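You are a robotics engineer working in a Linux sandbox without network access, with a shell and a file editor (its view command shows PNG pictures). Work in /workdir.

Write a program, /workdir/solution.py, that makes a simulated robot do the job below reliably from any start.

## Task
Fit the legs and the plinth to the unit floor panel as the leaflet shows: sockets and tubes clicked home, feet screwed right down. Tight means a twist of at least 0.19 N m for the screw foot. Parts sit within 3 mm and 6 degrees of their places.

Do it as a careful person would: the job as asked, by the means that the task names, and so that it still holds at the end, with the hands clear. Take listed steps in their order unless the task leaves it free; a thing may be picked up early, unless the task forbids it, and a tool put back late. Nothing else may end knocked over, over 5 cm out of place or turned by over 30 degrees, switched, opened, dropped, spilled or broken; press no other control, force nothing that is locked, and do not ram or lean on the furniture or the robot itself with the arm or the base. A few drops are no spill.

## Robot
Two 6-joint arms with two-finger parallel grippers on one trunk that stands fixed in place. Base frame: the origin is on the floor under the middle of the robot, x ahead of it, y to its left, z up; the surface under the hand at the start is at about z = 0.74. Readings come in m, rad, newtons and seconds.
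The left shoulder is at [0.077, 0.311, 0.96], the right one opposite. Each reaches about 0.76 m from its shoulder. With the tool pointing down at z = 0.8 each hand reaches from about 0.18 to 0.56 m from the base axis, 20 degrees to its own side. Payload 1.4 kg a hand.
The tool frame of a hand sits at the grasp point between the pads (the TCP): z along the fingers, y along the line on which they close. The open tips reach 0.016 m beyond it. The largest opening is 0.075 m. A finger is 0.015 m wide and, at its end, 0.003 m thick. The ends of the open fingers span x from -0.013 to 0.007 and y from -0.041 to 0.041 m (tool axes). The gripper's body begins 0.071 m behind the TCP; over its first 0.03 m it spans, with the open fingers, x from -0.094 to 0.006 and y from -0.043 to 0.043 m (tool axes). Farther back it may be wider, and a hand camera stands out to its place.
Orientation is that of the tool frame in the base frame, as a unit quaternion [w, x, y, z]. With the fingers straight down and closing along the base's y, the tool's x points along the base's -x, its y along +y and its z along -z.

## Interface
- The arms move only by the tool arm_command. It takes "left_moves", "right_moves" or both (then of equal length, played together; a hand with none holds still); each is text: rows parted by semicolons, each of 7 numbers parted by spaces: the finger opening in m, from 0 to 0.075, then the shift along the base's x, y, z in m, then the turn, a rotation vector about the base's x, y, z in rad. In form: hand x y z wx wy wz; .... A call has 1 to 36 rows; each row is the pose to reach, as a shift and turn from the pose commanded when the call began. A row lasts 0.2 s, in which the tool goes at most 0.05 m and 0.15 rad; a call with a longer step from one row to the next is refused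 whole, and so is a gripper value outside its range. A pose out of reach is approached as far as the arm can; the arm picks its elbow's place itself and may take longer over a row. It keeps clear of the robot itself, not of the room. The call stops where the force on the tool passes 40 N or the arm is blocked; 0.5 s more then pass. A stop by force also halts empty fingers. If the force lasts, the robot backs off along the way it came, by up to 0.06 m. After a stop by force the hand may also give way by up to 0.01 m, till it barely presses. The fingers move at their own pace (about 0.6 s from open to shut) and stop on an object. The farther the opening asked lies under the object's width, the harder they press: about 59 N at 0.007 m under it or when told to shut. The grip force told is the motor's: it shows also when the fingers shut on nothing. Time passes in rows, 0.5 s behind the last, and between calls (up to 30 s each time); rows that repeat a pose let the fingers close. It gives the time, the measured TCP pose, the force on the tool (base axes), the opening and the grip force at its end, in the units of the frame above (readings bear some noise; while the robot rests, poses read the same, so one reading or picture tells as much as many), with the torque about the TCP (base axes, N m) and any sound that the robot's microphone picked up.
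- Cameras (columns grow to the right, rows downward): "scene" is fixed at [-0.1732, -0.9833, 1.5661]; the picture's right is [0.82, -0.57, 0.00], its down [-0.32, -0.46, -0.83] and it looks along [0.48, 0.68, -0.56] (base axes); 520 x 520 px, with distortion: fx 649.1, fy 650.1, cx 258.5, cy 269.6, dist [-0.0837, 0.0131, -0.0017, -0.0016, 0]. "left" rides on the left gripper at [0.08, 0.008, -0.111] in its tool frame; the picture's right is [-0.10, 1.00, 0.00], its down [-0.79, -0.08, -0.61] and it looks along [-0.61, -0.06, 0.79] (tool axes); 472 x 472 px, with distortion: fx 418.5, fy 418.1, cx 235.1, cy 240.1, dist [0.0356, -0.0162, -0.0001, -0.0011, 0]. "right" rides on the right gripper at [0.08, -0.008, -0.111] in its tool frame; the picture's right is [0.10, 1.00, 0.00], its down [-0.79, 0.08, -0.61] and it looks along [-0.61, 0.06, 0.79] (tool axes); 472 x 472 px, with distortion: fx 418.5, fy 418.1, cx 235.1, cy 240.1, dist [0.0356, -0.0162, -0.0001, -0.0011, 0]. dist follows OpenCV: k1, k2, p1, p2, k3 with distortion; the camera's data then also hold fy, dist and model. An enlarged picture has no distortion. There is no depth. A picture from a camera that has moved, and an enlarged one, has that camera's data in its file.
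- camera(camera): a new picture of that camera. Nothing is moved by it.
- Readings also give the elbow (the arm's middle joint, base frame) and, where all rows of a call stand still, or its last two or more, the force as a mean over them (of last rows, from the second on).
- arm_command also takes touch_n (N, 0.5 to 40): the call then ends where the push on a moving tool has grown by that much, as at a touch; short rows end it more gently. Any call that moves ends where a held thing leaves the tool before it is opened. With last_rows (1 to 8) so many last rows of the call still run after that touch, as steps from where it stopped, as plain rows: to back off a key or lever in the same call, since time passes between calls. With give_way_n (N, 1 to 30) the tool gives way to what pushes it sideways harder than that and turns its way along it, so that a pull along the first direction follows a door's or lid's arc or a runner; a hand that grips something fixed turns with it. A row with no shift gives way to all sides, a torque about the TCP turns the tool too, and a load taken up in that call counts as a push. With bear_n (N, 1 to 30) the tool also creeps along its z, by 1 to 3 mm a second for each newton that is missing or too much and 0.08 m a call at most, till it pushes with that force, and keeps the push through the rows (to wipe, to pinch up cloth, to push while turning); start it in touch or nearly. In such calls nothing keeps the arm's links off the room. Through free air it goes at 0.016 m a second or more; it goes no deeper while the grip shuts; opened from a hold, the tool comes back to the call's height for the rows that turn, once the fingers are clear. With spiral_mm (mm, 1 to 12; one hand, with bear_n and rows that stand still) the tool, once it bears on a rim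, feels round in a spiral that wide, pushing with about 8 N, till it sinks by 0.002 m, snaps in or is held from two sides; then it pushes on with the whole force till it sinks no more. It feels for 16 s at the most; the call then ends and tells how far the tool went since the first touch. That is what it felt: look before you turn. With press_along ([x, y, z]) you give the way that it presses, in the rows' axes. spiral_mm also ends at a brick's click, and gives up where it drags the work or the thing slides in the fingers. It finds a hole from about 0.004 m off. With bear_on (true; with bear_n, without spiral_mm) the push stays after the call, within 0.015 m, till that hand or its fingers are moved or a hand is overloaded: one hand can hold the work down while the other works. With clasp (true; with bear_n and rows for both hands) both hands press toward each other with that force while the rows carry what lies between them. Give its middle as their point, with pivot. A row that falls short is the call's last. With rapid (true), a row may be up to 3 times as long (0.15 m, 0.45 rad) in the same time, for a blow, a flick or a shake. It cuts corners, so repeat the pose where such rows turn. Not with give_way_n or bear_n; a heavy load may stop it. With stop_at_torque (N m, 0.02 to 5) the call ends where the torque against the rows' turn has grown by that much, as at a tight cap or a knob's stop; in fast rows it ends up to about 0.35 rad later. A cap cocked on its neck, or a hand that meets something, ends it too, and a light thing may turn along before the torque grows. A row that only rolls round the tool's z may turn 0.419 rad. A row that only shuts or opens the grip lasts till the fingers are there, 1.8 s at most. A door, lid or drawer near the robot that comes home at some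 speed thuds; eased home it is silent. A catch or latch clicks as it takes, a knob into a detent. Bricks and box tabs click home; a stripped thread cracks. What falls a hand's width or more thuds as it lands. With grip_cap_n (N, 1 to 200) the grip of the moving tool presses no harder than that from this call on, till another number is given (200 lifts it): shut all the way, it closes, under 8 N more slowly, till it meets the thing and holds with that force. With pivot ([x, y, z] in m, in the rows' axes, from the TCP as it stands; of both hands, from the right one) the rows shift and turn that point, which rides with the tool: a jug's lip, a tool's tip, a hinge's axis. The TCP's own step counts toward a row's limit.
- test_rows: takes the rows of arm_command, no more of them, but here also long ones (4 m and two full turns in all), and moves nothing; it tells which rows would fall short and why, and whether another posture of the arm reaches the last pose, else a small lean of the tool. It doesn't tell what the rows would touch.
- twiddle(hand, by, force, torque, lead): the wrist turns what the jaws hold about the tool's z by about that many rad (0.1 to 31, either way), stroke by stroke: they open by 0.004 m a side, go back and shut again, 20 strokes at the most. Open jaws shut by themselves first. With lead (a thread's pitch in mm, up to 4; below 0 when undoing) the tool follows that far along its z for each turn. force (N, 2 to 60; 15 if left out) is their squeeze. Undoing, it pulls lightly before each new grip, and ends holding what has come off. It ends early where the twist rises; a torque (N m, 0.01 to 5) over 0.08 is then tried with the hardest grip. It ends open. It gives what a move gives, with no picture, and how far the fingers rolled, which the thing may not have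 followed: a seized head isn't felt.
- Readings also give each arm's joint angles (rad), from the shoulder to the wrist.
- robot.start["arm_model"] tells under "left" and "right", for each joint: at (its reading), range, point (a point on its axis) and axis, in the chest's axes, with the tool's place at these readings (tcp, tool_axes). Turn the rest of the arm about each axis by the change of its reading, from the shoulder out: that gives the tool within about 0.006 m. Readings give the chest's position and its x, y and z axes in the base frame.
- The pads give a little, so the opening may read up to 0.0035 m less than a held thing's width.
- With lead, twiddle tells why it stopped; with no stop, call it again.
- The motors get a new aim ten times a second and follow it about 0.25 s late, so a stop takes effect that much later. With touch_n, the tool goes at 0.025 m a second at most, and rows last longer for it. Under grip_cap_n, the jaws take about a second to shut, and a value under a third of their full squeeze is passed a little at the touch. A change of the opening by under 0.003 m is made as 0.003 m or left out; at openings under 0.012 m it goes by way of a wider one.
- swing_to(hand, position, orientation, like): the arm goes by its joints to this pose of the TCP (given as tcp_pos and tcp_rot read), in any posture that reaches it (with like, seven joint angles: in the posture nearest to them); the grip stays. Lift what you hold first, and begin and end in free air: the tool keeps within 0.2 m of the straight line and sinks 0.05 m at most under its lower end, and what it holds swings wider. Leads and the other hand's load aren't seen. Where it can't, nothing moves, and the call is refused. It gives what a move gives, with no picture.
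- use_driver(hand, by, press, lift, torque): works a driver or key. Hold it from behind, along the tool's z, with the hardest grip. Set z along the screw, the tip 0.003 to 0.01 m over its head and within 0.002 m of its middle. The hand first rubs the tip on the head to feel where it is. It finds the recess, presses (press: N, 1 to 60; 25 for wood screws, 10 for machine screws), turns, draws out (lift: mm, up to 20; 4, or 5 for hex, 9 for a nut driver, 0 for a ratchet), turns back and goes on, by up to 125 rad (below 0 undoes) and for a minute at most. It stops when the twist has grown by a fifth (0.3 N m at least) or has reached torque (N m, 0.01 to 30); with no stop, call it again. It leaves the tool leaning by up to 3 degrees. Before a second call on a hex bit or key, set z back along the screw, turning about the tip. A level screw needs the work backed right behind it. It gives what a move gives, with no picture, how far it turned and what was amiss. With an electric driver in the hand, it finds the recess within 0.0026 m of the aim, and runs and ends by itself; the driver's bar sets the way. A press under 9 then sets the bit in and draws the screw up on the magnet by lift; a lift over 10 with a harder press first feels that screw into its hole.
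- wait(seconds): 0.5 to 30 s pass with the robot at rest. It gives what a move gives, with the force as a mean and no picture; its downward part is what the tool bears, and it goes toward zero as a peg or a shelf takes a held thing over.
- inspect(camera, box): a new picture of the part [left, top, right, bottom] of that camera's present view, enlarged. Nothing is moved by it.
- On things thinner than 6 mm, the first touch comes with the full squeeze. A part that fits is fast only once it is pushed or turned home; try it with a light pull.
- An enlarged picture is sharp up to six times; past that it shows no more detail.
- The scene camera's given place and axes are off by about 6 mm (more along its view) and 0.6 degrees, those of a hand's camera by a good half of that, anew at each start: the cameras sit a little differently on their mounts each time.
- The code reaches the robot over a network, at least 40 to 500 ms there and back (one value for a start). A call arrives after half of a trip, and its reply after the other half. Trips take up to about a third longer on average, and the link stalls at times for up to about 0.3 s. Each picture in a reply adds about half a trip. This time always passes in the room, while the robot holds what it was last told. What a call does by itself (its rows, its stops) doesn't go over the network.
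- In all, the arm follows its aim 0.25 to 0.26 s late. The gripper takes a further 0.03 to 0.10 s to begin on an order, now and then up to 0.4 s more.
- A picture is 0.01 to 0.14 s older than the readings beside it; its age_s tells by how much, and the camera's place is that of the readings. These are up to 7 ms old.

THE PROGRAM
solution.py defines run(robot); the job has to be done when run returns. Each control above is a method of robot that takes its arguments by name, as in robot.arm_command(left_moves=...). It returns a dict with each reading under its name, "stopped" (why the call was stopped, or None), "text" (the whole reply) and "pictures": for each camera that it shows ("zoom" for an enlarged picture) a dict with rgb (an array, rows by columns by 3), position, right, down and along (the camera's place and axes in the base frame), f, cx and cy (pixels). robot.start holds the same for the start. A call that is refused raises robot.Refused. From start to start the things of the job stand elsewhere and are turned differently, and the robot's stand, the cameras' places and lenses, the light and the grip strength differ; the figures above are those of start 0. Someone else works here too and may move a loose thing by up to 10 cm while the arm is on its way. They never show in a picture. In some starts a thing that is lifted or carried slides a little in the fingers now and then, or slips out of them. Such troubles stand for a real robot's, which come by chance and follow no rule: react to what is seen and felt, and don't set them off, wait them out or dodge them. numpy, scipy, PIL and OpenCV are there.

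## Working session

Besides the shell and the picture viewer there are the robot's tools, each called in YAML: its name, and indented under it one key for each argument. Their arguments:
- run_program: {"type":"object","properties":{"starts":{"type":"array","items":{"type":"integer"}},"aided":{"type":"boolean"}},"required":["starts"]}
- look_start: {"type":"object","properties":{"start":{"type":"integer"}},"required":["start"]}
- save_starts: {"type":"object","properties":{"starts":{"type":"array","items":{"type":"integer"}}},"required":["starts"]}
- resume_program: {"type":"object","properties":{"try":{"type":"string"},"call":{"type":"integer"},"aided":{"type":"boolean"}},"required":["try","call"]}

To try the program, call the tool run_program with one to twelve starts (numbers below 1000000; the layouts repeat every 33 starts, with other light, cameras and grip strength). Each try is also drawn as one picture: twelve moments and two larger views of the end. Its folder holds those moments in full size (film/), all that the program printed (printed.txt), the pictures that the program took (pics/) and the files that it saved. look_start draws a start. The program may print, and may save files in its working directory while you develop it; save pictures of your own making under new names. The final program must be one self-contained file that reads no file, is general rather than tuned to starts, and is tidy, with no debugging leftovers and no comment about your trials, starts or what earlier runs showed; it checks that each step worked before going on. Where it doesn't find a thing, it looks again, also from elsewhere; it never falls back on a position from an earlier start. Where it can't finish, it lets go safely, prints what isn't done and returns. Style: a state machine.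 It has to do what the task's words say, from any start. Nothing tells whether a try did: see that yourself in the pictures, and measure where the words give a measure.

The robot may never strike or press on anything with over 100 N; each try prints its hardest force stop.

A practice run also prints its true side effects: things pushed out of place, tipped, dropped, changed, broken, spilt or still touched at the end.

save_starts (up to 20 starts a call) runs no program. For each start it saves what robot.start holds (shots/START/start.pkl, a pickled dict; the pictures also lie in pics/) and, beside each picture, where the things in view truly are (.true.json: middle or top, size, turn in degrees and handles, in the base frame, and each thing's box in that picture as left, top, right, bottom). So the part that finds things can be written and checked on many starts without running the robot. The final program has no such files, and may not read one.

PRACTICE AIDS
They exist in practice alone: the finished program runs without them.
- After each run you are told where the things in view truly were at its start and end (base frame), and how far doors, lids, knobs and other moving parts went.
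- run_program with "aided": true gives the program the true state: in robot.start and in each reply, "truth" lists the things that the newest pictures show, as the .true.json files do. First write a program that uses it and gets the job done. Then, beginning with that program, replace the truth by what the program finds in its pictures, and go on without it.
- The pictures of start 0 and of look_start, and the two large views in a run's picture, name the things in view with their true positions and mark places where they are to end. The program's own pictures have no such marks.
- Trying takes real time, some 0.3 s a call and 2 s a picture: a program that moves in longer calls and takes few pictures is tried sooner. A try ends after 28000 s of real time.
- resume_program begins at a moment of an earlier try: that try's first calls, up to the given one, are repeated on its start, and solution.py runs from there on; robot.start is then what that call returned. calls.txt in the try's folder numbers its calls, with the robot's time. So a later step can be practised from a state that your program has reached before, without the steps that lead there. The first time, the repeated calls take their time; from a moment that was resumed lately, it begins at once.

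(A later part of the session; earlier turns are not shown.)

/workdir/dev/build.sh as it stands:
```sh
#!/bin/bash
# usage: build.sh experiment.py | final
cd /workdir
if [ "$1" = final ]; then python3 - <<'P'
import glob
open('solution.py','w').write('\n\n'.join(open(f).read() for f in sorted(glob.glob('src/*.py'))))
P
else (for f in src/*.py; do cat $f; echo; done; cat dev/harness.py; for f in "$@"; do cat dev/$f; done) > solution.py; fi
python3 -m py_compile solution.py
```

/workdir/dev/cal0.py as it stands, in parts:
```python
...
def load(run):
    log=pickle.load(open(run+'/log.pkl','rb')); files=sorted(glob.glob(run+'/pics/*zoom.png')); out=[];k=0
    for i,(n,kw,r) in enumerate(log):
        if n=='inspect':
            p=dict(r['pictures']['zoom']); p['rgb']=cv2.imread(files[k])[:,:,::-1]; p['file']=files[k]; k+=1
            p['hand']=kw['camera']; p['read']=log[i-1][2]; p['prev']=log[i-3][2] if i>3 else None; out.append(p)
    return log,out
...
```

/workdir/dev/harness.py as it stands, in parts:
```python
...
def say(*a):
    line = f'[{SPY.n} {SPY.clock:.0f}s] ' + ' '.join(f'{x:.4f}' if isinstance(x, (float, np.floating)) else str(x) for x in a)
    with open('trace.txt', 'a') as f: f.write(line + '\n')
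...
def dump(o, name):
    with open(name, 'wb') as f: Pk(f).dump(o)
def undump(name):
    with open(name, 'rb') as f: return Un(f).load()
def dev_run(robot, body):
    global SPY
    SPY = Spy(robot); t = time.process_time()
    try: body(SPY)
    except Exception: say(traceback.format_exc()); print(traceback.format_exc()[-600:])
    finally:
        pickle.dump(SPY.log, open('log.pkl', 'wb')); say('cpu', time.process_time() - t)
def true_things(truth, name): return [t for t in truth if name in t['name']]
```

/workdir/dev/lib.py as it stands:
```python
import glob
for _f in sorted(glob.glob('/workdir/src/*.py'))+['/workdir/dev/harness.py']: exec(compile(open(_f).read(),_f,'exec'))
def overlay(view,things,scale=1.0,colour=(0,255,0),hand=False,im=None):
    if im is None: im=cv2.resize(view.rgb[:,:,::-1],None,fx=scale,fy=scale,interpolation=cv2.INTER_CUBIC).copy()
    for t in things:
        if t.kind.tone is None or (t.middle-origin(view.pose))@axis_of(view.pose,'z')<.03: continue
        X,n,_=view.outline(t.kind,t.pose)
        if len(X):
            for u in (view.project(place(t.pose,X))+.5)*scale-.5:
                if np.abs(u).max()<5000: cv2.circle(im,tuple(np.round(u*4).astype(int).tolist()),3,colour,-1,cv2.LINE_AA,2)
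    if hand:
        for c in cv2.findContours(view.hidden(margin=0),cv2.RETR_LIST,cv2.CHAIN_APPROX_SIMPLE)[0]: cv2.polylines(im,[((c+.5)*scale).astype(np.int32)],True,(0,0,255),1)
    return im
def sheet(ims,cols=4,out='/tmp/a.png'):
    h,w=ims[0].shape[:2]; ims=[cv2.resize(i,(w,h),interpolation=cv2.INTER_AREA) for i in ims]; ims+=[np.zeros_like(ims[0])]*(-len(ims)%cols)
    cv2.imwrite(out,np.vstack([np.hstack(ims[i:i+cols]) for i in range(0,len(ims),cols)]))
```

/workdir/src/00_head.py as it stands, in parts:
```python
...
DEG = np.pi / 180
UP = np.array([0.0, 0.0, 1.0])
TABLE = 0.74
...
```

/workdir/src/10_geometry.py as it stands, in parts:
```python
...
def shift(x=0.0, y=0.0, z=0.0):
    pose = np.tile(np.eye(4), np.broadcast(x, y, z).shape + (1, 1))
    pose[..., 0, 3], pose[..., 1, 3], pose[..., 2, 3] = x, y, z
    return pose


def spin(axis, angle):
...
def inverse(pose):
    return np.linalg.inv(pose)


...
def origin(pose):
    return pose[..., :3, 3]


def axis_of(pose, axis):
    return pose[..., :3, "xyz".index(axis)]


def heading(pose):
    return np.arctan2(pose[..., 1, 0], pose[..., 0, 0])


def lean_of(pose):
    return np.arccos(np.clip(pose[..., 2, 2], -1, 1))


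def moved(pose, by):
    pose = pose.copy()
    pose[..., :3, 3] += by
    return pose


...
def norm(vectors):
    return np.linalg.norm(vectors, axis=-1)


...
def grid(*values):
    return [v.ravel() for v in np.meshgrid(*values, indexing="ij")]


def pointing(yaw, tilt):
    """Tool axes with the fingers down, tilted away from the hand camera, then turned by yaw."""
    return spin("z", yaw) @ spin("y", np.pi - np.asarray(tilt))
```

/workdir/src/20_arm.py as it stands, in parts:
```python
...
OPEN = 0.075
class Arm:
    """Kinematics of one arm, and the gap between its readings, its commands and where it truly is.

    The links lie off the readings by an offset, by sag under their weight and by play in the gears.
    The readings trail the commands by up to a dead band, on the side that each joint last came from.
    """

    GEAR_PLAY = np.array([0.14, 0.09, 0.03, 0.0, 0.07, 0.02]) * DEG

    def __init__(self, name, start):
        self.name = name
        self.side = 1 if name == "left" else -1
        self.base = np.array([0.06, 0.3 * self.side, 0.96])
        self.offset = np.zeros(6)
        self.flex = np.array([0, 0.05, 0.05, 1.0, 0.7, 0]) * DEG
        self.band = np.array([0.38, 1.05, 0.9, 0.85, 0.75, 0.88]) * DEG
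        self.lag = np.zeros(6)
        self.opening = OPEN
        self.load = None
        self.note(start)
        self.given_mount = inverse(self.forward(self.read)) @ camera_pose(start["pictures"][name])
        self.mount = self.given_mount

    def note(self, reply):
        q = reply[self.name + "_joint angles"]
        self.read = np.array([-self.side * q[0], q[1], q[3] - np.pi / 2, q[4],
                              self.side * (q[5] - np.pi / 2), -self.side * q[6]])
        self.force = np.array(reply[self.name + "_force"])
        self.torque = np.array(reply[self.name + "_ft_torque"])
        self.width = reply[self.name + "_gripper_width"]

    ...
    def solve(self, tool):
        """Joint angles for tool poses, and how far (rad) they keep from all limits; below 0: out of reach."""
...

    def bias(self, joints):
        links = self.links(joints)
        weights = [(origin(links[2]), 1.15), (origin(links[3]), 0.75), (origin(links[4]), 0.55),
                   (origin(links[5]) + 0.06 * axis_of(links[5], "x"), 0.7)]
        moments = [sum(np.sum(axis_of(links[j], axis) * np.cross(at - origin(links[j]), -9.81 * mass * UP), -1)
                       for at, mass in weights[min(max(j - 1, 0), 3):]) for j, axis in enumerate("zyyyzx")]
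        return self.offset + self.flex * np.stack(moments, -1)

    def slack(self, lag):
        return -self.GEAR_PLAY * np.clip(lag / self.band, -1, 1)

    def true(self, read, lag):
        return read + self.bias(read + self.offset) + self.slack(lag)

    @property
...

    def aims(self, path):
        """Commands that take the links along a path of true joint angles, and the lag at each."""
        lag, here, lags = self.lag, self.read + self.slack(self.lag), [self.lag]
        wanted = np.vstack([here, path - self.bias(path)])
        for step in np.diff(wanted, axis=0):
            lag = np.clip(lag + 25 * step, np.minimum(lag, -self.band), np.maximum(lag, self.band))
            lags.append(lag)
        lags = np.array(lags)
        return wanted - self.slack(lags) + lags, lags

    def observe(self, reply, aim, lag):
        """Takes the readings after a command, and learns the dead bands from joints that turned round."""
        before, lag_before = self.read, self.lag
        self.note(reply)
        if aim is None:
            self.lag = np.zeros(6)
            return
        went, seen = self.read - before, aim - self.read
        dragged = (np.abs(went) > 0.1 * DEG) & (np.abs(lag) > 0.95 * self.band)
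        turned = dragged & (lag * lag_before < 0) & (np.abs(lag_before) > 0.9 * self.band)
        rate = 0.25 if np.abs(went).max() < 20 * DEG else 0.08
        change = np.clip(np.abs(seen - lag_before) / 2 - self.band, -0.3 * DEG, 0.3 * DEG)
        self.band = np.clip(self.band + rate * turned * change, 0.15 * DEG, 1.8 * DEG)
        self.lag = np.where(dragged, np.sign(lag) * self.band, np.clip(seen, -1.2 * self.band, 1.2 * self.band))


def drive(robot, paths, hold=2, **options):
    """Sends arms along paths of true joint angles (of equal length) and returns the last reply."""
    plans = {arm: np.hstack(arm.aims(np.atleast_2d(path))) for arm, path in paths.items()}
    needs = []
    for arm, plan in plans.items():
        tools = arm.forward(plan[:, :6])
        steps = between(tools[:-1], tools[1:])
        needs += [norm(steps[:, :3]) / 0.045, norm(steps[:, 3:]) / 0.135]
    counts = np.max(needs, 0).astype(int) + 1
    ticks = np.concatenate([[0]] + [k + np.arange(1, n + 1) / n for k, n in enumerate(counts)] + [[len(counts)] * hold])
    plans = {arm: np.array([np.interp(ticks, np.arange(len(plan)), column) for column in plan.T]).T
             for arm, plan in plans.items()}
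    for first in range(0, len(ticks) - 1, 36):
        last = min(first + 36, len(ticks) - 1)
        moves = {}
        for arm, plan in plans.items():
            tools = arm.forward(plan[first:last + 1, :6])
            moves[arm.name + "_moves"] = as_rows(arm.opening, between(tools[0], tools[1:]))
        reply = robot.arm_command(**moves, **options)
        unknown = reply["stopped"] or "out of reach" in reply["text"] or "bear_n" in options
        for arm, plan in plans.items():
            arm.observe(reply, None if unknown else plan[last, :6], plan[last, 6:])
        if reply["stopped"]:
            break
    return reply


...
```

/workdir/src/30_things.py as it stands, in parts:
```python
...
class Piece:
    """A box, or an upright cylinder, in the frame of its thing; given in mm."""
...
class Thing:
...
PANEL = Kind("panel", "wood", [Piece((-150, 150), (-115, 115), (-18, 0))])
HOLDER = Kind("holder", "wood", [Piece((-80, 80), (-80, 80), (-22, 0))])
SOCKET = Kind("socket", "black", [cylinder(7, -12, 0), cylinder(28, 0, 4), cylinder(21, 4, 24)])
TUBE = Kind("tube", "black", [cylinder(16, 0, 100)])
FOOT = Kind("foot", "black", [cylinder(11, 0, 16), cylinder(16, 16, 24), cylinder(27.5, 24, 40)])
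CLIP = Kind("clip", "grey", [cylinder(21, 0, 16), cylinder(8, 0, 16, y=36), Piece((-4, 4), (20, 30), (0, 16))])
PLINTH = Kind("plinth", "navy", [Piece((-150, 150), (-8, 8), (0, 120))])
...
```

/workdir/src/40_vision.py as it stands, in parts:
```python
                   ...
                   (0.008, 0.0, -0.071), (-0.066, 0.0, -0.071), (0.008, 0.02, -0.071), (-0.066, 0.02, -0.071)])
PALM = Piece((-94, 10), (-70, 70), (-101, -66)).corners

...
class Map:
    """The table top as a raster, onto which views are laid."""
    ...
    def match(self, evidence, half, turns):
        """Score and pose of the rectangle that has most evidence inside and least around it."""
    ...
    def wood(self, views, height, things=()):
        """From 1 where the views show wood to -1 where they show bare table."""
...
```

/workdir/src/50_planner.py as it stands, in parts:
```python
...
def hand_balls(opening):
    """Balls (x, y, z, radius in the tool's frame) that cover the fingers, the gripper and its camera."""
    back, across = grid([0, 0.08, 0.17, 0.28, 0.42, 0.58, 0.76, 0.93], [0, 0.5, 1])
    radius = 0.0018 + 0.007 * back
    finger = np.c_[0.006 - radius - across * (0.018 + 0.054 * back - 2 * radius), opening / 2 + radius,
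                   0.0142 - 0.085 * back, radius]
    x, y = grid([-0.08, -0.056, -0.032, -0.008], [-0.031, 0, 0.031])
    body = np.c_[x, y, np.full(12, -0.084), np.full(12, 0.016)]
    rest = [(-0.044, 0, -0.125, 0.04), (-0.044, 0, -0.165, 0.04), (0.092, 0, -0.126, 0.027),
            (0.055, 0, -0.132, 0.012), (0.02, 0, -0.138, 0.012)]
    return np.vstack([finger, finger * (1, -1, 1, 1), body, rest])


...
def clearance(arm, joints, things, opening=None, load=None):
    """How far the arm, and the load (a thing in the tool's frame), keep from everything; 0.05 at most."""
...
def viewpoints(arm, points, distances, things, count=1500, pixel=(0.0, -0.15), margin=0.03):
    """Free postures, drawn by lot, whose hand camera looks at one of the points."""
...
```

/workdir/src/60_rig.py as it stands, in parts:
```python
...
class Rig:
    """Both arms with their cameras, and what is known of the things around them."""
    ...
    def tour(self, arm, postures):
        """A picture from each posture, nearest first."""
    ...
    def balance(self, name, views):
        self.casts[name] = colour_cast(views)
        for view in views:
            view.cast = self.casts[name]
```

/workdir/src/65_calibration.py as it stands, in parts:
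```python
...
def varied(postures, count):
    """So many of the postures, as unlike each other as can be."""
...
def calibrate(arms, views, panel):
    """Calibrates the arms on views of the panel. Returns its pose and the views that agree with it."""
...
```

```bash
cd /workdir/dev; cat > t4.py <<'E'
from lib import *
for st in (0,12):
    log=pickle.load(open(f'../runs/011_start{st}/log.pkl','rb')); s=pickle.load(open(f'../shots/{st}/start.pkl','rb')); arm=Arm('right',s)
    A=[];F=[]
    for n,kw,r in log:
        if 'right_moves' in kw: arm.note(r); A.append(arm.read/DEG); F.append(np.r_[arm.force,arm.torque])
    A=np.array(A); d=np.cumsum([0,0] + [-0.4] * 10 + [0] + [0.4] * 10 + [-2, 0, -0.5, -0.5, -0.5, 0.15, 0.15, 2.5, 0, 0.15, 0.15, 0.15, 0.15, 0.15])
    a,b=A[1:1+len(d)],A[len(d)+2:]; F=np.array(F)
    f=lambda v,n=2:' '.join(f'{x:5.{n}f}' for x in v)
    for i in range(1,len(d)): print(f'{d[i]-d[i-1]:5.2f} |',f(a[i]-a[i-1]),'|',f(b[i]-b[i-1]) if i<len(b) else '','|',f(F[1+i][:3],1),f(F[1+i][3:]) if st==0 else '')
E
python3 t4.py 2>&1 | tail -80
```

```text
 0.00 |  0.00  0.00  0.00  0.00  0.00  0.00 |  0.00  0.00  0.00 -0.06  0.00  0.00 |  -0.7   0.6  -1.9  0.05  0.07 -0.07
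-0.40 | -0.52 -0.34 -0.11 -0.63 -0.34 -0.52 | -0.17 -0.80  0.00 -0.74 -0.23 -0.17 |  -1.2   1.1  -3.4  0.03  0.07 -0.08
-0.40 | -0.40 -0.46 -0.17 -0.46 -0.40 -0.29 | -0.40 -0.11 -0.11 -0.06 -0.40 -0.40 |  -0.2   1.5  -2.9  0.09  0.04 -0.04
-0.40 | -0.57 -0.11 -0.52 -0.23 -0.34 -0.52 | -0.40 -0.57  0.00 -0.63 -0.52 -0.63 |   0.0   1.7  -1.9  0.08  0.08 -0.06
-0.40 | -0.23 -0.63 -0.23 -0.57 -0.40 -0.52 | -0.40  0.00 -1.20 -0.11 -0.57 -0.11 |  -0.2   1.6  -3.1  0.08  0.06 -0.05
-0.40 | -0.52 -0.17 -0.57 -0.40 -0.40 -0.40 | -0.40 -0.52 -0.40  0.00 -0.23 -0.40 |   0.5   1.1  -3.2  0.09  0.07 -0.01
-0.40 | -0.40 -0.17 -0.52 -0.40 -0.40 -0.17 | -0.40 -0.52 -0.17 -0.57 -0.29 -0.46 |  -0.9   0.3  -3.5  0.09  0.11 -0.05
-0.40 | -0.40 -0.92  0.00 -0.74 -0.40 -0.52 | -0.23 -0.52 -0.23 -0.40 -0.57 -0.11 |  -0.7   1.2  -2.2  0.04  0.12 -0.03
-0.40 | -0.34 -0.11 -0.69  0.00 -0.40 -0.46 | -0.40 -0.29 -0.97 -0.17 -0.63 -0.63 |  -0.7   1.1  -3.1  0.07  0.07 -0.01
-0.40 | -0.52 -0.57 -0.29 -0.57 -0.17 -0.52 | -0.46 -0.40 -0.63 -0.40 -0.17 -0.46 |  -1.5   0.2  -3.2  0.06  0.07 -0.03
-0.40 | -0.52 -0.11 -0.80 -0.11 -0.63 -0.52 | -0.34 -0.40 -0.17 -0.34 -0.52 -0.23 |  -0.2   0.2  -2.1  0.09  0.07 -0.02
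 0.00 |  0.00  0.00  0.00  0.00 -0.06  0.00 |  0.00  0.00  0.00  0.00  0.00  0.00 |   0.6   0.4  -2.7  0.10  0.10 -0.04
 0.40 |  0.23 -0.11  0.00 -0.11  0.00  0.11 |  0.11  0.11  0.00 -0.06  0.00  0.00 |   2.4   0.5  -0.5  0.01  0.04  0.01
 0.40 |  0.06  0.00  0.00  0.00  0.06  0.00 |  0.23  0.00  0.00  0.00  0.11  0.00 |   0.8   0.5   0.6 -0.01  0.01  0.00
 0.40 |  0.23  0.00  0.00  0.00  0.00  0.11 |  0.06  0.00  0.00  0.00  0.00  0.11 |   1.4  -0.9   0.2 -0.03 -0.01  0.08
 0.40 |  0.40  0.00  0.29  0.00  0.23  0.29 |  0.34  0.00  0.00  0.00  0.29  0.00 |   2.4  -0.9   1.4 -0.04 -0.07  0.06
 0.40 |  0.40  0.11  0.00  0.11  0.29  0.29 |  0.46  0.00  0.52  0.00  0.23  0.40 |   2.0  -0.8   2.5 -0.11 -0.06  0.02
 0.40 |  0.46  0.17  0.29  0.92  0.29  0.52 |  0.40  0.11  0.00  0.57  0.17  0.52 |  -0.5  -1.7   1.0 -0.04 -0.05  0.04
 0.40 |  0.34  0.00  0.74  0.11  0.40  0.29 |  0.34  0.00  0.57  0.29  0.63  0.00 |   0.0  -0.7   1.2 -0.07 -0.05  0.11
 0.40 |  0.69  0.63  0.06  0.46  0.34  0.57 |  0.46  0.00  0.63  0.11  0.17  0.57 |   0.0  -1.2   2.2 -0.08 -0.08  0.01
 0.40 |  0.17  0.00  0.80  0.23  0.40  0.23 |  0.34  0.00  0.80  0.40  0.52  0.52 |   0.1  -1.1   2.4 -0.05 -0.04  0.05
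 0.40 |  0.52  0.52  0.23  0.40  0.40  0.29 |  0.46  0.69  0.17  0.69  0.57  0.11 |   1.2  -1.6   1.3 -0.05 -0.06  0.05
-2.00 | -1.32 -0.11 -0.52 -0.11 -0.52 -0.52 | -1.60 -0.11 -0.52 -0.29 -0.52 -0.34 |  -1.9   0.9  -3.3  0.07  0.03 -0.05
 0.00 |  0.00  0.00  0.00 -0.11 -0.11  0.00 |  0.00  0.00  0.00  0.00  0.00  0.00 |  -1.8  -0.1  -1.5  0.05  0.06 -0.05
-0.50 | -0.57  0.00 -0.17 -0.40 -0.17 -0.57 | -0.40  0.00 -0.97  0.00 -0.17 -0.69 |  -0.5   0.8  -3.1  0.07  0.08 -0.04
-0.50 | -0.69 -0.52 -0.23 -0.80 -0.34 -0.69 | -0.29 -0.11 -0.40 -0.40 -0.80 -0.52 |  -1.6   1.0  -3.2  0.09  0.12 -0.05
-0.50 | -0.29 -0.29 -0.92 -0.17 -0.57 -0.40 | -0.69  0.00 -0.63 -0.92 -0.40 -0.40 |   0.6   1.8  -2.4  0.08  0.07 -0.07
 0.15 |  0.06 -0.11  0.00 -0.29  0.00  0.00 |  0.11  0.00  0.00 -0.17 -0.29  0.00 |   0.9   1.6  -2.1  0.10  0.05  0.00
 0.15 |  0.00  0.00  0.00  0.00  0.00  0.00 |  0.00  0.00  0.00  0.00  0.00  0.00 |   2.0   1.4   0.3  0.03  0.07  0.00
 2.50 |  1.49  0.23  1.83  0.80  1.49  0.97 |  |   0.0  -1.1   3.1 -0.05 -0.09  0.04
 0.00 |  0.00  0.00  0.00  0.00  0.00  0.00 |  |   0.2  -0.9   2.2 -0.03 -0.06  0.04
 0.15 |  0.40  0.46  0.00  0.57  0.00  0.40 |  |  -1.3  -1.1   0.8 -0.10 -0.11  0.04
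 0.15 |  0.11  0.00  0.00  0.00  0.00  0.11 |  |   1.0  -0.6   1.5 -0.07 -0.02  0.05
 0.15 |  0.29  0.00  0.00  0.00  0.11  0.17 |  |   0.7  -0.9   2.0 -0.12 -0.06  0.02
 0.15 |  0.23  0.34  0.00  0.63  0.17  0.52 |  |  -1.1  -1.3   1.2 -0.07 -0.11  0.04
 0.15 |  0.11  0.06  0.00  0.06  0.23  0.00 |  |   0.5  -0.9   1.8 -0.09 -0.04  0.06
 0.00 |  0.00  0.00  0.00  0.00  0.00  0.00 |  0.00  0.00  0.00  0.00  0.00  0.00 |  -1.6   0.3  -2.8 
-0.40 | -0.06 -0.52 -0.06 -0.63 -0.40 -0.40 | -0.11 -0.17 -0.11 -0.11 -0.69 -0.29 |   0.4   1.0  -2.8 
-0.40 | -0.63 -0.40 -0.52 -0.06 -0.29 -0.40 | -0.40 -0.52 -0.29 -0.63 -0.23 -0.40 |  -0.8   1.7  -4.1 
-0.40 | -0.17 -0.11 -0.52 -0.34 -0.29 -0.17 | -0.52 -0.46 -0.40 -0.40 -0.40 -0.40 |   0.0   0.7  -2.9 
-0.40 | -0.40 -0.69  0.00 -0.69 -0.92 -0.74 | -0.40 -0.40 -0.52 -0.29 -0.17 -0.29 |  -0.1   1.4  -3.5 
-0.40 | -0.40 -0.40 -0.69 -0.40 -0.29 -0.17 | -0.29 -0.40 -0.17 -0.52 -0.80 -0.40 |   0.6   1.2  -2.9 
-0.40 | -0.52 -0.57 -0.11 -0.40 -0.23 -0.40 | -0.52  0.00 -1.32 -0.29 -0.23 -0.52 |  -0.8   2.1  -2.9 
-0.40 | -0.29 -0.11 -0.46 -0.11 -0.52 -0.29 | -0.40 -0.34 -0.40 -0.17 -0.17 -0.52 |  -0.6   1.3  -3.8 
-0.40 | -0.40 -0.80 -0.11 -0.69 -0.17 -0.40 | -0.29 -0.46 -0.11 -0.40 -0.63 -0.29 |  -0.4   1.0  -3.6 
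-0.40 | -0.29 -0.11 -0.52  0.00 -0.63 -0.40 | -0.57 -0.23 -0.80 -0.29 -0.29 -0.40 |   0.3   0.6  -3.0 
-0.40 | -0.23 -0.52 -0.29 -0.52 -0.57 -0.40 | -0.40 -0.40 -0.06 -0.74 -0.52 -0.40 |  -0.8   0.8  -2.7 
 0.00 |  0.00  0.00  0.00  0.00  0.00  0.00 |  0.00  0.00  0.00  0.00  0.00  0.00 |  -0.3   1.3  -3.2 
 0.40 |  0.00  0.00  0.00  0.00  0.00  0.00 |  0.06  0.00  0.00 -0.06  0.00  0.00 |   0.2   1.1  -1.5 
 0.40 |  0.23  0.00  0.00  0.00  0.11  0.00 |  0.23  0.00  0.06  0.00  0.11  0.00 |   1.8   0.8   0.2 
 0.40 |  0.06  0.11  0.00  0.00  0.00  0.11 |  0.11  0.00  0.00  0.06  0.00  0.11 |  -1.7  -0.2  -1.6 
 0.40 |  0.29  0.00  0.00  0.00  0.06  0.00 |  0.29  0.00  0.00  0.00  0.29  0.00 |   1.7  -0.8   1.2 
 0.40 |  0.40  0.00  0.11  0.40  0.40  0.29 |  0.69  0.00  0.00  0.00 -0.06  0.52 |  -1.4  -1.2   1.1 
 0.40 |  0.23  0.00  0.06  0.11  0.74  0.29 |  0.52  0.00  0.40  0.63  0.40  0.29 |   1.6  -0.8   2.4 
 0.40 |  0.57  0.63  0.23  0.63  0.06  0.40 |  0.29  0.11  0.11  0.52  0.40  0.40 |   0.3  -1.4   1.4 
 0.40 |  0.40  0.00  0.80  0.06  0.52  0.40 |  0.40 -0.11  0.92  0.00  0.29  0.52 |   0.3  -1.9   1.2 
 0.40 |  0.34  0.29  0.52  0.40  0.52  0.29 |  0.23  0.11  0.06  0.57  0.86  0.29 |   0.0  -1.0   1.9 
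 0.40 |  0.69  0.69  0.06  0.63  0.11  0.92 |  0.46  0.17  0.34  0.57  0.34  0.52 |   0.7  -0.5   2.1 
-2.00 | -1.43  0.00 -0.17 -0.23 -0.34 -0.69 | -1.60 -0.06 -0.11 -0.17 -0.52 -0.74 |  -2.0   0.8  -3.2 
 0.00 |  0.00  0.00  0.00  0.00  0.00  0.00 |  0.00  0.00  0.00 -0.11  0.00  0.00 |  -1.5   1.4  -2.9 
-0.50 | -0.40 -0.11 -0.52 -0.57 -0.46 -0.34 | -0.17  0.06 -0.57  0.00 -0.29 -0.57 |   1.2   1.0  -3.7 
-0.50 | -0.29 -0.40 -0.52 -0.40 -0.80 -0.40 | -0.29 -0.06 -0.11 -0.80 -0.80 -0.40 |  -0.2   1.1  -3.3 
-0.50 | -0.80 -0.57 -0.40 -0.40  0.00 -0.74 | -0.40 -0.11 -0.23 -0.46 -0.52 -0.29 |  -1.2   0.6  -3.0 
 0.15 |  0.00  0.00  0.00 -0.40 -0.11  0.00 |  0.00  0.00 -0.06 -0.34  0.00  0.00 |   1.5   1.2  -2.2 
 0.15 |  0.11  0.00  0.00  0.00 -0.11  0.00 |  0.00  0.00  0.00 -0.06  0.00  0.00 |   0.0   0.2  -2.9 
 2.50 |  2.01  0.52  0.74  1.20  1.32  1.38 |  |   0.8  -0.5   1.2 
 0.00 |  0.00  0.00  0.00  0.00  0.00  0.00 |  |   0.7  -1.3   1.8 
 0.15 |  0.17  0.00  0.40  0.00  0.00  0.11 |  |   1.2  -0.5   3.1 
 0.15 |  0.00  0.00  0.29  0.11  0.29  0.06 |  |  -0.2  -0.7   2.2 
 0.15 |  0.23  0.00  0.00  0.40  0.00  0.00 |  |   0.1  -1.4   2.4 
 0.15 |  0.00  0.06  0.57  0.17  0.23  0.34 |  |  -1.4  -1.1   1.0 
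 0.15 |  0.11  0.63  0.00  0.52  0.17  0.00 |  |  -1.5  -2.0   0.6 
```

```bash
cd /workdir/dev
cat >> harness.py <<'E'
def things_from_truth(truth, panel):
    tp = true_things(truth, 'panel')[0]
    M = panel @ inverse(shift(*tp['centre'][:2], 0.758) @ spin('z', tp['yaw'] * DEG)); out = []
    for t in truth:
        kind = {'leg socket': SOCKET, 'leg tube': TUBE, 'screw foot': FOOT, 'plinth clip': CLIP, 'short navy plinth': PLINTH, 'leg parts holder': HOLDER}.get(t['name'])
        if kind is None: continue
        T = M @ shift(*t['centre']) @ spin('z', t['yaw'] * DEG) @ spin('x', t['tilt'] * DEG) @ shift(*-kind.middle)
        out.append(Thing(kind, T))
    return out
E
cat > t5.py <<'E'
from lib import *
rig,scene,views,panel,truth,truth0=undump('../runs/010_start0/cal.pkl')
table=Map(.005)
for f in ('010_start0','010_start12','010_start11'):
    r,_,V,_,_,tr=undump(f'../runs/{f}/cal.pkl'); V=V[14:20]+V[34:40]
    sc,p=table.match(table.wood(V,.758),PANEL.pieces[0].half[:2],np.arange(0,180,4)*DEG); print(sc,origin(p),heading(p)/DEG,true_things(tr,'panel')[0]['centre'])
panel,err=calibrate(rig.arms,views,panel)
th=things_from_truth(truth0,panel)+[Thing(PANEL,panel)]
sheet([overlay(v,th,hand=True) for v in views[12:20]+views[33:37]])
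E
python3 t5.py
```

```text
0.90070134 [ 0.485 -0.01   0.   ] 92.0 [0.501, -0.015, 0.749]
0.66426617 [ 0.445 -0.04   0.   ] 164.0 [0.463, -0.045, 0.749]
0.8725014 [ 0.395 -0.16   0.   ] 88.0 [0.407, -0.161, 0.749]
```

View /tmp/a.png

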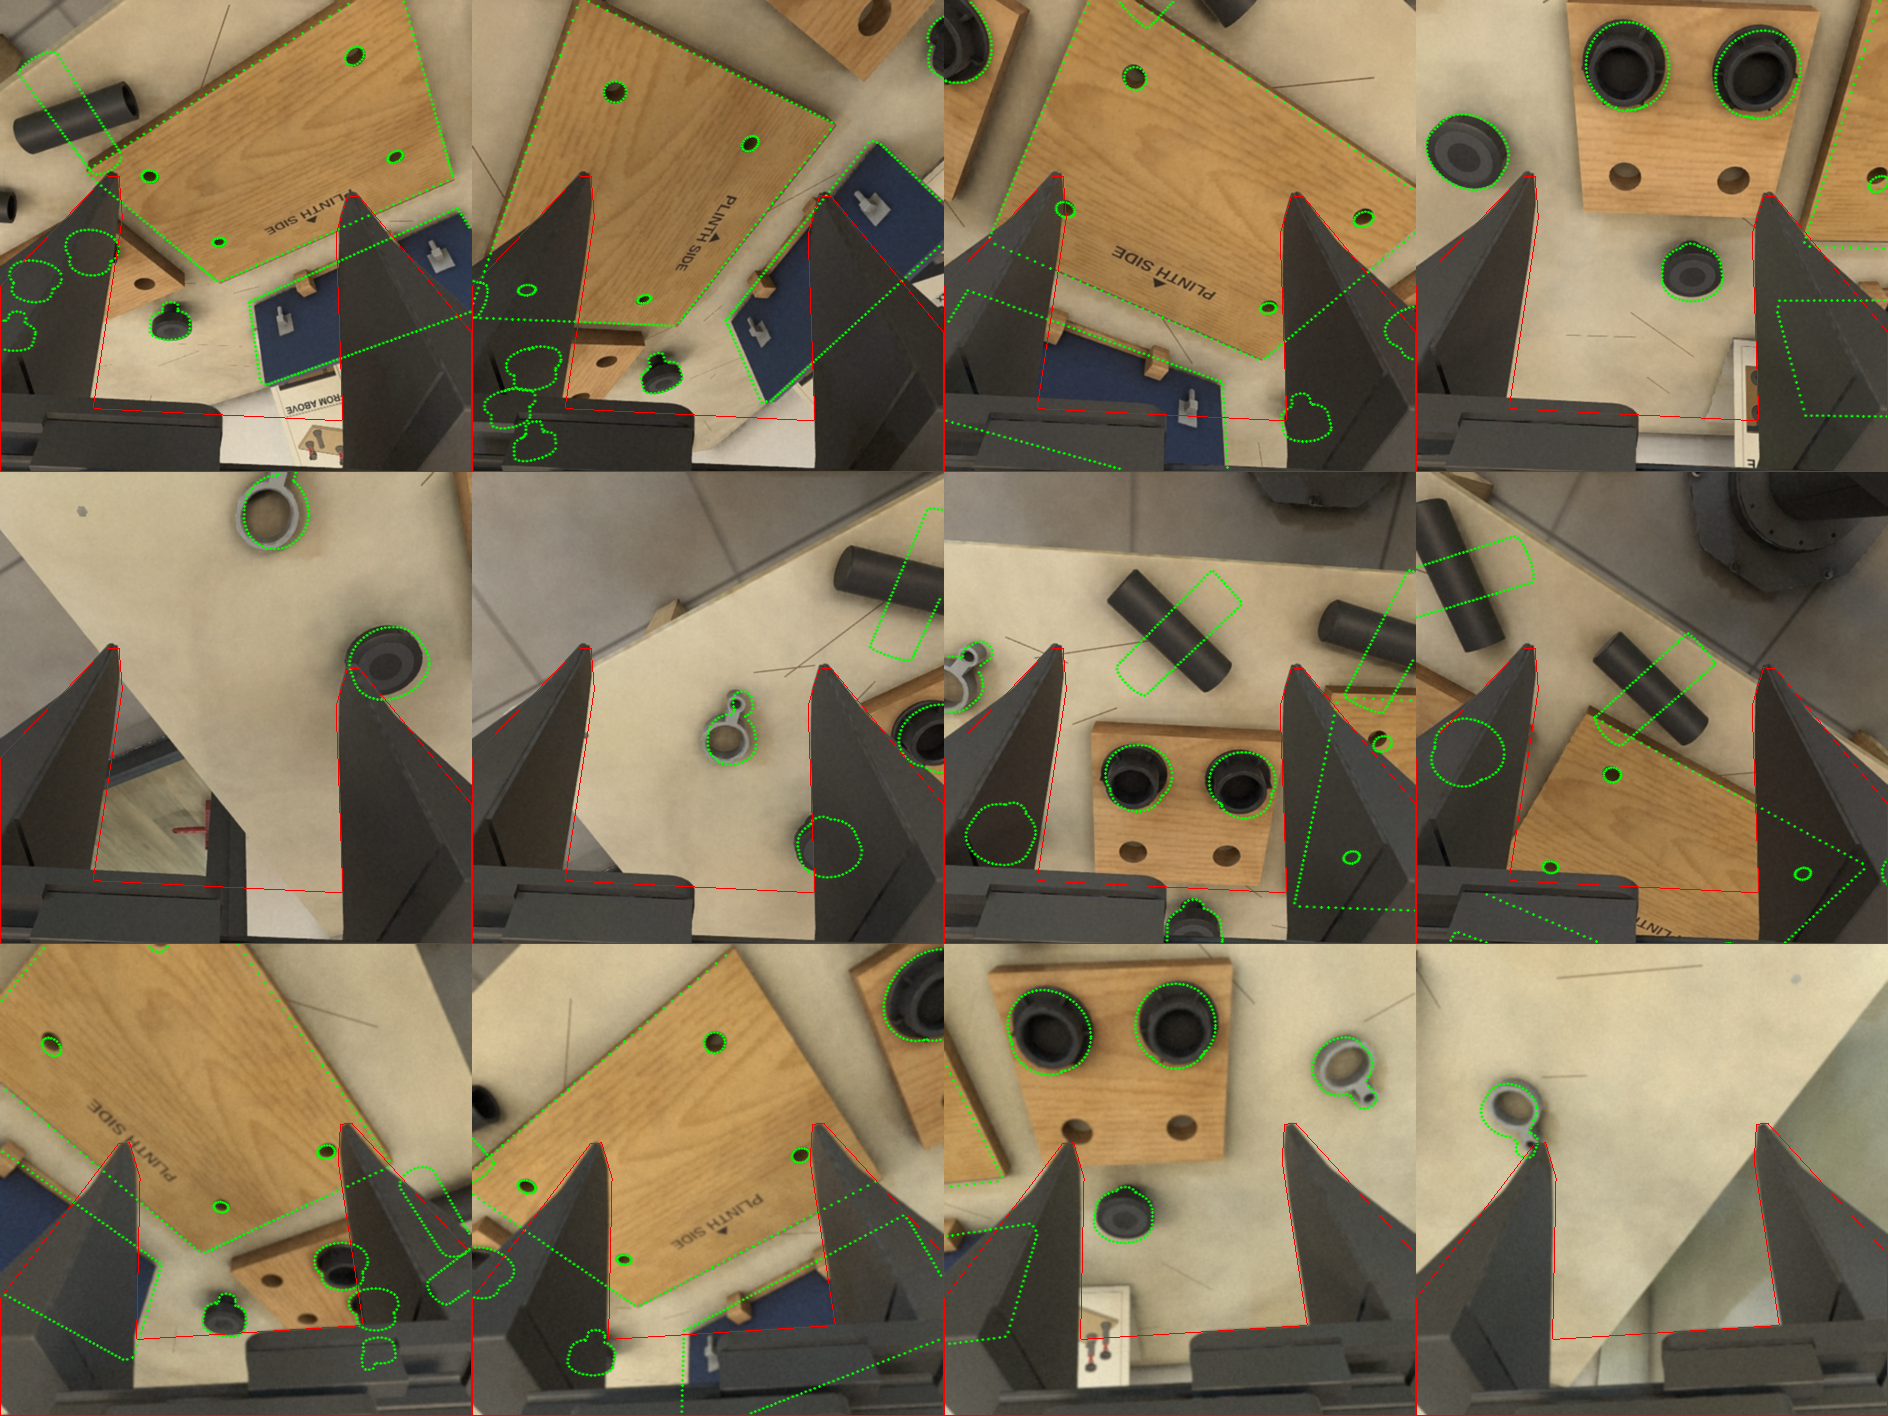

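```bash
cd /workdir/src; python3 - <<'E'
import re
def sub(f,a,b):
    s=open(f).read(); assert a in s,(f,a); open(f,'w').write(s.replace(a,b))
sub('40_vision.py','PALM = Piece((-94, 10), (-70, 70), (-101, -66)).corners','PALM = Piece((-94, 10), (-70, 70), (-101, -62)).corners')
sub('../dev/harness.py',"spin('x', t['tilt'] * DEG)","spin('y', t['tilt'] * DEG)")
s=open('20_arm.py').read()
s=s.replace("self.band = np.array([0.38, 1.05, 0.9, 0.85, 0.75, 0.88]) * DEG","self.friction = np.array([0.38, 0.75, 0.85, 0.9, 0.72, 0.78]) * DEG")
s=s.replace('''    def bias(self, joints):
        links''','''    def gravity(self, joints):
        links''')
s=s.replace('''        return self.offset + self.flex * np.stack(moments, -1)

    def slack(self, lag):
        return -self.GEAR_PLAY * np.clip(lag / self.band, -1, 1)

    def true(self, read, lag):
        return read + self.bias(read + self.offset) + self.slack(lag)
''','''        return np.stack(moments, -1)

    def bias(self, joints):
        return self.offset + self.flex * self.gravity(joints)

    def band(self, joints):
        return self.friction * (1 + self.LOAD_FRICTION * np.abs(self.gravity(joints)))

    def slack(self, lag):
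        return -self.GEAR_PLAY * np.clip(lag, -1, 1)

    def true(self, read, lag):
        return read + self.bias(read + self.offset) + self.slack(lag)
''')
a=s.index('    def aims(self, path):'); b=s.index('def drive(')
s=s[:a]+'''    def aims(self, path):
        """Commands that take the links along a path of true joint angles, and the lag at each."""
        wanted = np.vstack([self.read + self.slack(self.lag), path - self.bias(path)])
        lags = [self.lag]
        for step in np.diff(wanted, axis=0):
            lags.append(np.clip(lags[-1] + step / (0.08 * DEG), np.minimum(lags[-1], -1), np.maximum(lags[-1], 1)))
        lags = np.array(lags)
        return wanted - self.slack(lags) + lags * self.band(wanted), lags

    def observe(self, reply, aim, lag):
        """Takes the readings after a command, and learns the dead bands from joints that turned round."""
        before, lag_before = self.read, self.lag
        self.note(reply)
        if aim is None:
            self.lag = np.zeros(6)
            return
        went, seen = self.read - before, (aim - self.read) / self.band(self.read)
        dragged = (np.abs(went) > 0.3 * DEG) & (np.abs(lag) > 0.95)
        turned = dragged & (np.abs(went) > DEG) & (lag * lag_before < -0.7)
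        far = min(1.0, 0.3 + np.abs(went).max() / (15 * DEG))
        self.friction = self.friction * (1 + (0.2 - 0.12 * far) * turned * np.clip((np.abs(seen) - 1) / 2, -0.3, 0.3))
        self.lag = np.clip(seen + far * dragged * (np.sign(lag) - seen), -1.3, 1.3)


'''+s[b:]
s=s.replace("    The readings trail the commands by up to a dead band, on the side that each joint last came from.","    The readings trail the commands by up to a dead band; lag says how much of it (-1 to 1) is taken up.")
s=s.replace("0.07, 0.02]) * DEG\n","0.07, 0.02]) * DEG\n    LOAD_FRICTION = np.array([0, 0.11, 0.06, 0, 0, 0])\n")
open('20_arm.py','w').write(s)
s=open('50_planner.py').read()
s=s.replace("body = np.c_[x, y, np.full(12, -0.084), np.full(12, 0.016)]","body = np.c_[x, y, np.full(12, -0.086), np.full(12, 0.018)]")
s+='''

# ---------------------------------------------------------------- grips

PAD = np.array([-0.003, 0.0, 0.008])
YAWS = spin("z", np.arange(0, 360, 10) * DEG)
WIDTHS = {SOCKET: 0.042, TUBE: 0.032, FOOT: 0.055, CLIP: 0.042}


def grip_styles(kind):
    """Tool poses in the thing's frame that close across its axis, to be turned by any of YAWS."""
    heights = {SOCKET: [0.0235], TUBE: [0.065, 0.082], FOOT: [0.031], CLIP: [0.0115]}[kind]
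    tilts, heights = grid(np.arange(-90, 91, 10) if kind is TUBE else np.arange(-30, 61, 5), heights)
    if kind in (SOCKET, CLIP):
        heights = heights + 0.003 * np.minimum(np.abs(tilts) / 25, 1)
    return shift(z=heights) @ pointing(0, tilts * DEG) @ shift(*-PAD)


def opening_for(kind):
    return min(WIDTHS[kind] + 0.026, OPEN)


def way_out(tools, rise):
    """The tool poses straight above, and from there farther back and up, where the hand waits and looks."""
    back = UP - axis_of(tools, "z")
    risen = moved(tools, rise * UP)
    return risen, moved(risen, 0.04 * back / norm(back)[..., None])


def effort(arm, tools, rise, things, opening):
    """How awkward it is to work at the tool poses and to come and go; infinite where it can't be done."""
    joints, room = arm.solve(np.array([tools, *way_out(tools, rise)]))
    room, gap = room.min(0), np.zeros(tools.shape[:-2])
    able = room > 0.03
    if able.any():
        gap[able] = clearance(arm, joints[:, able], things, opening).min(0)
    cost = (lean_of(tools @ spin("x", np.pi)) ** 2 + 3 * tools[..., 2, 1] ** 2 + 0.1 * joints[0, ..., 5] ** 2
            + 0.1 * joints[0, ..., 4] ** 2 + 0.03 / np.maximum(room, 0.01) + np.maximum(1 - gap / 0.009, 0) ** 2)
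    return np.where(able & (gap > 0.001), cost, np.inf)
'''
open('50_planner.py','w').write(s)
E
cd ../dev; cat > x3.py <<'E'
def sweep(rig, arm):
    S = []
    for b, r in itertools.product((-35, -5, 25, 55), (0.24, 0.4)):
        T = shift(*arm.base[:2], 0.955) @ spin('z', b * DEG * arm.side) @ shift(r) @ pointing(0, np.arange(-0.4, 0.5, 0.05))
        j, room = arm.solve(T); S.append(j[np.argmax(room > 0.08)])
    return rig.tour(arm, S)
def body(robot):
    rig = Rig(robot); views = []
    for arm in rig.arms:
        arm.opening = 0.012; own = sweep(rig, arm); rig.balance(arm.name, own); views += own
    table = Map(0.005)
    score, pose = table.match(table.wood(views, TABLE + 0.018), PANEL.pieces[0].half[:2], np.arange(0, 180, 4) * DEG)
    panel = moved(pose, (TABLE + 0.018) * UP); tr = true_things(robot.truth, 'panel')
    say('panel', score, origin(panel), heading(panel) / DEG, tr, rig.casts)
    for arm in rig.arms[::-1]:
        pts = origin(panel) + np.array([(x, y, 0) for x in (-0.03, 0.02) for y in (-0.05, 0, 0.05)])
        P = viewpoints(arm, pts, (0.26, 0.42), rig.things, 3000, margin=0.012); say(len(P))
        views += rig.tour(arm, varied(P, 12))
    dump((rig, views, panel), 'raw.pkl')
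    t = time.process_time(); panel, errors = calibrate(rig.arms, views, panel)
    say('cal', origin(panel), heading(panel) / DEG, errors.round(1), time.process_time() - t)
    for arm in rig.arms: say(arm.offset / DEG, origin(arm.mount) - origin(arm.given_mount), arm.friction / DEG)
    truth = {}
    for r in [robot.start] + [l[2] for l in robot.log]:
        for t in r.get('truth') or []: truth[t['name'], tuple(np.round(t['centre'], 2))] = t
    dump((rig, views, panel, list(truth.values()), robot.n), 'cal.pkl')
def run(robot): dev_run(robot, body)
E
./build.sh x3.py
```

```text
(no output)
```

run_program:
  starts: [0,12,11]
  aided: true

```text
start 0: the program ran to its end; ended at 126 s after 83 calls; force stops 0; side effects: none; picture: runs/012_start0/film.png
truly, at the start (base frame, m): unit floor panel middle [0.501, -0.015, 0.749], turned -88.0 degrees; plinth clip middle [0.542, 0.445, 0.748], turned -51.0 degrees; plinth clip middle [0.399, -0.47, 0.748], turned 49.0 degrees; short navy plinth middle [0.702, -0.009, 0.805], turned -85.0 degrees; leg socket middle [0.483, 0.308, 0.768], turned -93.0 degrees; leg tube middle [0.37, 0.21, 0.756], turned 180.0 degrees; screw foot middle [0.657, 0.243, 0.76], turned 87.0 degrees; leg socket middle [0.472, -0.235, 0.768], turned -90.0 degrees; leg tube middle [0.346, -0.135, 0.756], turned -103.0 degrees; screw foot middle [0.539, -0.442, 0.76], turned -22.0 degrees; leg socket middle [0.479, 0.22, 0.768], turned -93.0 degrees; leg tube middle [0.369, 0.306, 0.756], turned -60.0 degrees; screw foot middle [0.35, 0.388, 0.76], turned -84.0 degrees; leg socket middle [0.472, -0.323, 0.768], turned -90.0 degrees; leg tube middle [0.352, -0.299, 0.756], turned -131.0 degrees; screw foot middle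 [0.651, -0.26, 0.76], turned -146.0 degrees
truly, at the end (base frame, m): unit floor panel middle [0.501, -0.015, 0.749], turned -88.0 degrees; plinth clip middle [0.542, 0.445, 0.748], turned -51.0 degrees; plinth clip middle [0.399, -0.47, 0.748], turned 49.0 degrees; short navy plinth middle [0.702, -0.009, 0.805], turned -85.0 degrees; leg socket middle [0.483, 0.308, 0.768], turned -93.0 degrees; leg tube middle [0.37, 0.21, 0.756], turned 180.0 degrees; screw foot middle [0.657, 0.243, 0.76], turned 87.0 degrees; leg socket middle [0.472, -0.235, 0.768], turned -90.0 degrees; leg tube middle [0.346, -0.135, 0.756], turned -103.0 degrees; screw foot middle [0.539, -0.442, 0.76], turned -22.0 degrees; leg tube middle [0.369, 0.306, 0.756], turned -60.0 degrees; screw foot middle [0.35, 0.388, 0.76], turned -84.0 degrees; leg socket middle [0.472, -0.323, 0.768], turned -90.0 degrees; leg tube middle [0.352, -0.299, 0.756], turned -131.0 degrees; screw foot middle [0.651, -0.26, 0.76], turned -146.0 degrees; leg parts holder middle [0.516, -0.279, 0.751], turned -90.0 degrees

start 12: the program ran to its end; ended at 121 s after 83 calls; force stops 0; side effects: none; picture: runs/012_start12/film.png
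truly, at the start (base frame, m): unit floor panel middle [0.463, -0.045, 0.749], turned -6.0 degrees; plinth clip middle [0.496, -0.476, 0.748], turned 151.0 degrees; short navy plinth middle [0.672, -0.074, 0.805], turned -89.0 degrees; leg socket middle [0.495, 0.256, 0.768], turned -90.0 degrees; leg tube middle [0.366, 0.152, 0.756], turned 124.0 degrees; leg socket middle [0.481, -0.271, 0.768], turned -90.0 degrees; leg tube middle [0.388, -0.239, 0.756], turned -125.0 degrees; screw foot middle [0.569, -0.271, 0.766], turned -90.0 degrees; leg socket middle [0.494, 0.168, 0.768], turned -90.0 degrees; leg tube middle [0.383, 0.228, 0.756], turned 134.0 degrees; screw foot middle [0.738, 0.128, 0.76], turned 101.0 degrees; leg socket middle [0.378, -0.428, 0.758], turned -111.0 degrees; leg tube middle [0.386, -0.332, 0.79], turned -79.0 degrees; screw foot middle [0.681, -0.316, 0.76], turned 20.0 degrees; leg parts holder middle [0.539, 0.211, 0.751], turned -90.0 degrees; leg parts holder middle [0.525, -0.315, 0.751], turned -90.0 degrees
truly, at the end (base frame, m): unit floor panel middle [0.463, -0.045, 0.749], turned -6.0 degrees; plinth clip middle [0.351, 0.398, 0.748], turned 27.0 degrees; plinth clip middle [0.496, -0.476, 0.748], turned 151.0 degrees; short navy plinth middle [0.672, -0.074, 0.805], turned -89.0 degrees; leg socket middle [0.495, 0.256, 0.768], turned -90.0 degrees; leg tube middle [0.366, 0.152, 0.756], turned 124.0 degrees; screw foot middle [0.442, 0.369, 0.76], turned 0.0 degrees; leg socket middle [0.481, -0.271, 0.768], turned -90.0 degrees; leg tube middle [0.388, -0.239, 0.756], turned -125.0 degrees; screw foot middle [0.569, -0.271, 0.766], turned -90.0 degrees; leg socket middle [0.494, 0.168, 0.768], turned -90.0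 degrees; leg tube middle [0.383, 0.228, 0.756], turned 134.0 degrees; screw foot middle [0.738, 0.128, 0.76], turned 101.0 degrees; leg socket middle [0.378, -0.428, 0.758], turned -111.0 degrees; leg tube middle [0.386, -0.332, 0.79], turned -79.0 degrees; screw foot middle [0.681, -0.316, 0.76], turned 20.0 degrees

start 11: the program ran to its end; ended at 40 s after 21 calls; force stops 0; side effects: none; picture: runs/012_start11/film.png
truly, at the start (base frame, m): unit floor panel middle [0.407, -0.161, 0.749], turned -91.0 degrees; plinth clip middle [0.331, 0.275, 0.748], turned -173.0 degrees; plinth clip middle [0.261, -0.587, 0.748], turned 156.0 degrees; short navy plinth middle [0.646, -0.17, 0.805], turned -90.0 degrees; leg socket middle [0.457, 0.29, 0.758], turned -60.0 degrees; leg tube middle [0.291, 0.067, 0.79], turned -104.0 degrees; screw foot middle [0.361, 0.151, 0.76], turned -46.0 degrees; leg socket middle [0.431, -0.371, 0.768], turned -90.0 degrees; leg tube middle [0.352, -0.397, 0.79], turned -96.0 degrees; screw foot middle [0.588, -0.357, 0.76], turned 19.0 degrees; leg socket middle [0.431, 0.071, 0.768], turned -90.0 degrees; leg tube middle [0.297, 0.169, 0.756], turned 139.0 degrees; screw foot middle [0.623, 0.068, 0.76], turned 124.0 degrees; leg socket middle [0.351, -0.589, 0.758], turned 156.0 degrees; leg tube middle [0.289, -0.418, 0.756], turned -66.0 degrees; screw foot middle [0.663, -0.513, 0.76], turned -165.0 degrees
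truly, at the end (base frame, m): unit floor panel middle [0.407, -0.161, 0.749], turned -91.0 degrees; plinth clip middle [0.331, 0.275, 0.748], turned -173.0 degrees; plinth clip middle [0.261, -0.587, 0.748], turned 156.0 degrees; short navy plinth middle [0.646, -0.17, 0.805], turned -90.0 degrees; leg socket middle [0.457, 0.29, 0.758], turned -60.0 degrees; leg tube middle [0.291, 0.067, 0.79], turned -104.0 degrees; screw foot middle [0.361, 0.151, 0.76], turned -46.0 degrees; leg socket middle [0.431, -0.371, 0.768], turned -90.0 degrees; leg tube middle [0.352, -0.397, 0.79], turned -96.0 degrees; screw foot middle [0.588, -0.357, 0.76], turned 19.0 degrees; leg socket middle [0.431, 0.071, 0.768], turned -90.0 degrees; leg tube middle [0.297, 0.169, 0.756], turned 139.0 degrees; screw foot middle [0.623, 0.068, 0.76], turned 124.0 degrees; leg socket middle [0.351, -0.589, 0.758], turned 156.0 degrees; leg tube middle [0.289, -0.418, 0.756], turned -66.0 degrees; screw foot middle [0.663, -0.513, 0.76], turned -165.0 degrees
lution.py", line 894, in dev_run
    try: body(SPY)
         ~~~~^^^^^
  File "solution.py", line 917, in body
    arm.opening = 0.012; own = sweep(rig, arm); rig.balance(arm.name, own); views += own
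                               ~~~~~^^^^^^^^^^
  File "solution.py", line 913, in sweep
    return rig.tour(arm, S)
           ~~~~~~~~^^^^^^^^
  File "solution.py", line 763, in tour
    self.travel(arm, goal)
    ~~~~~~~~~~~^^^^^^^^^^^
  File "solution.py", line 741, in travel
    raise Setback(f"the {arm.name} arm was stopped on its way")
<run_path>.Setback: the left arm was stopped on its way
```

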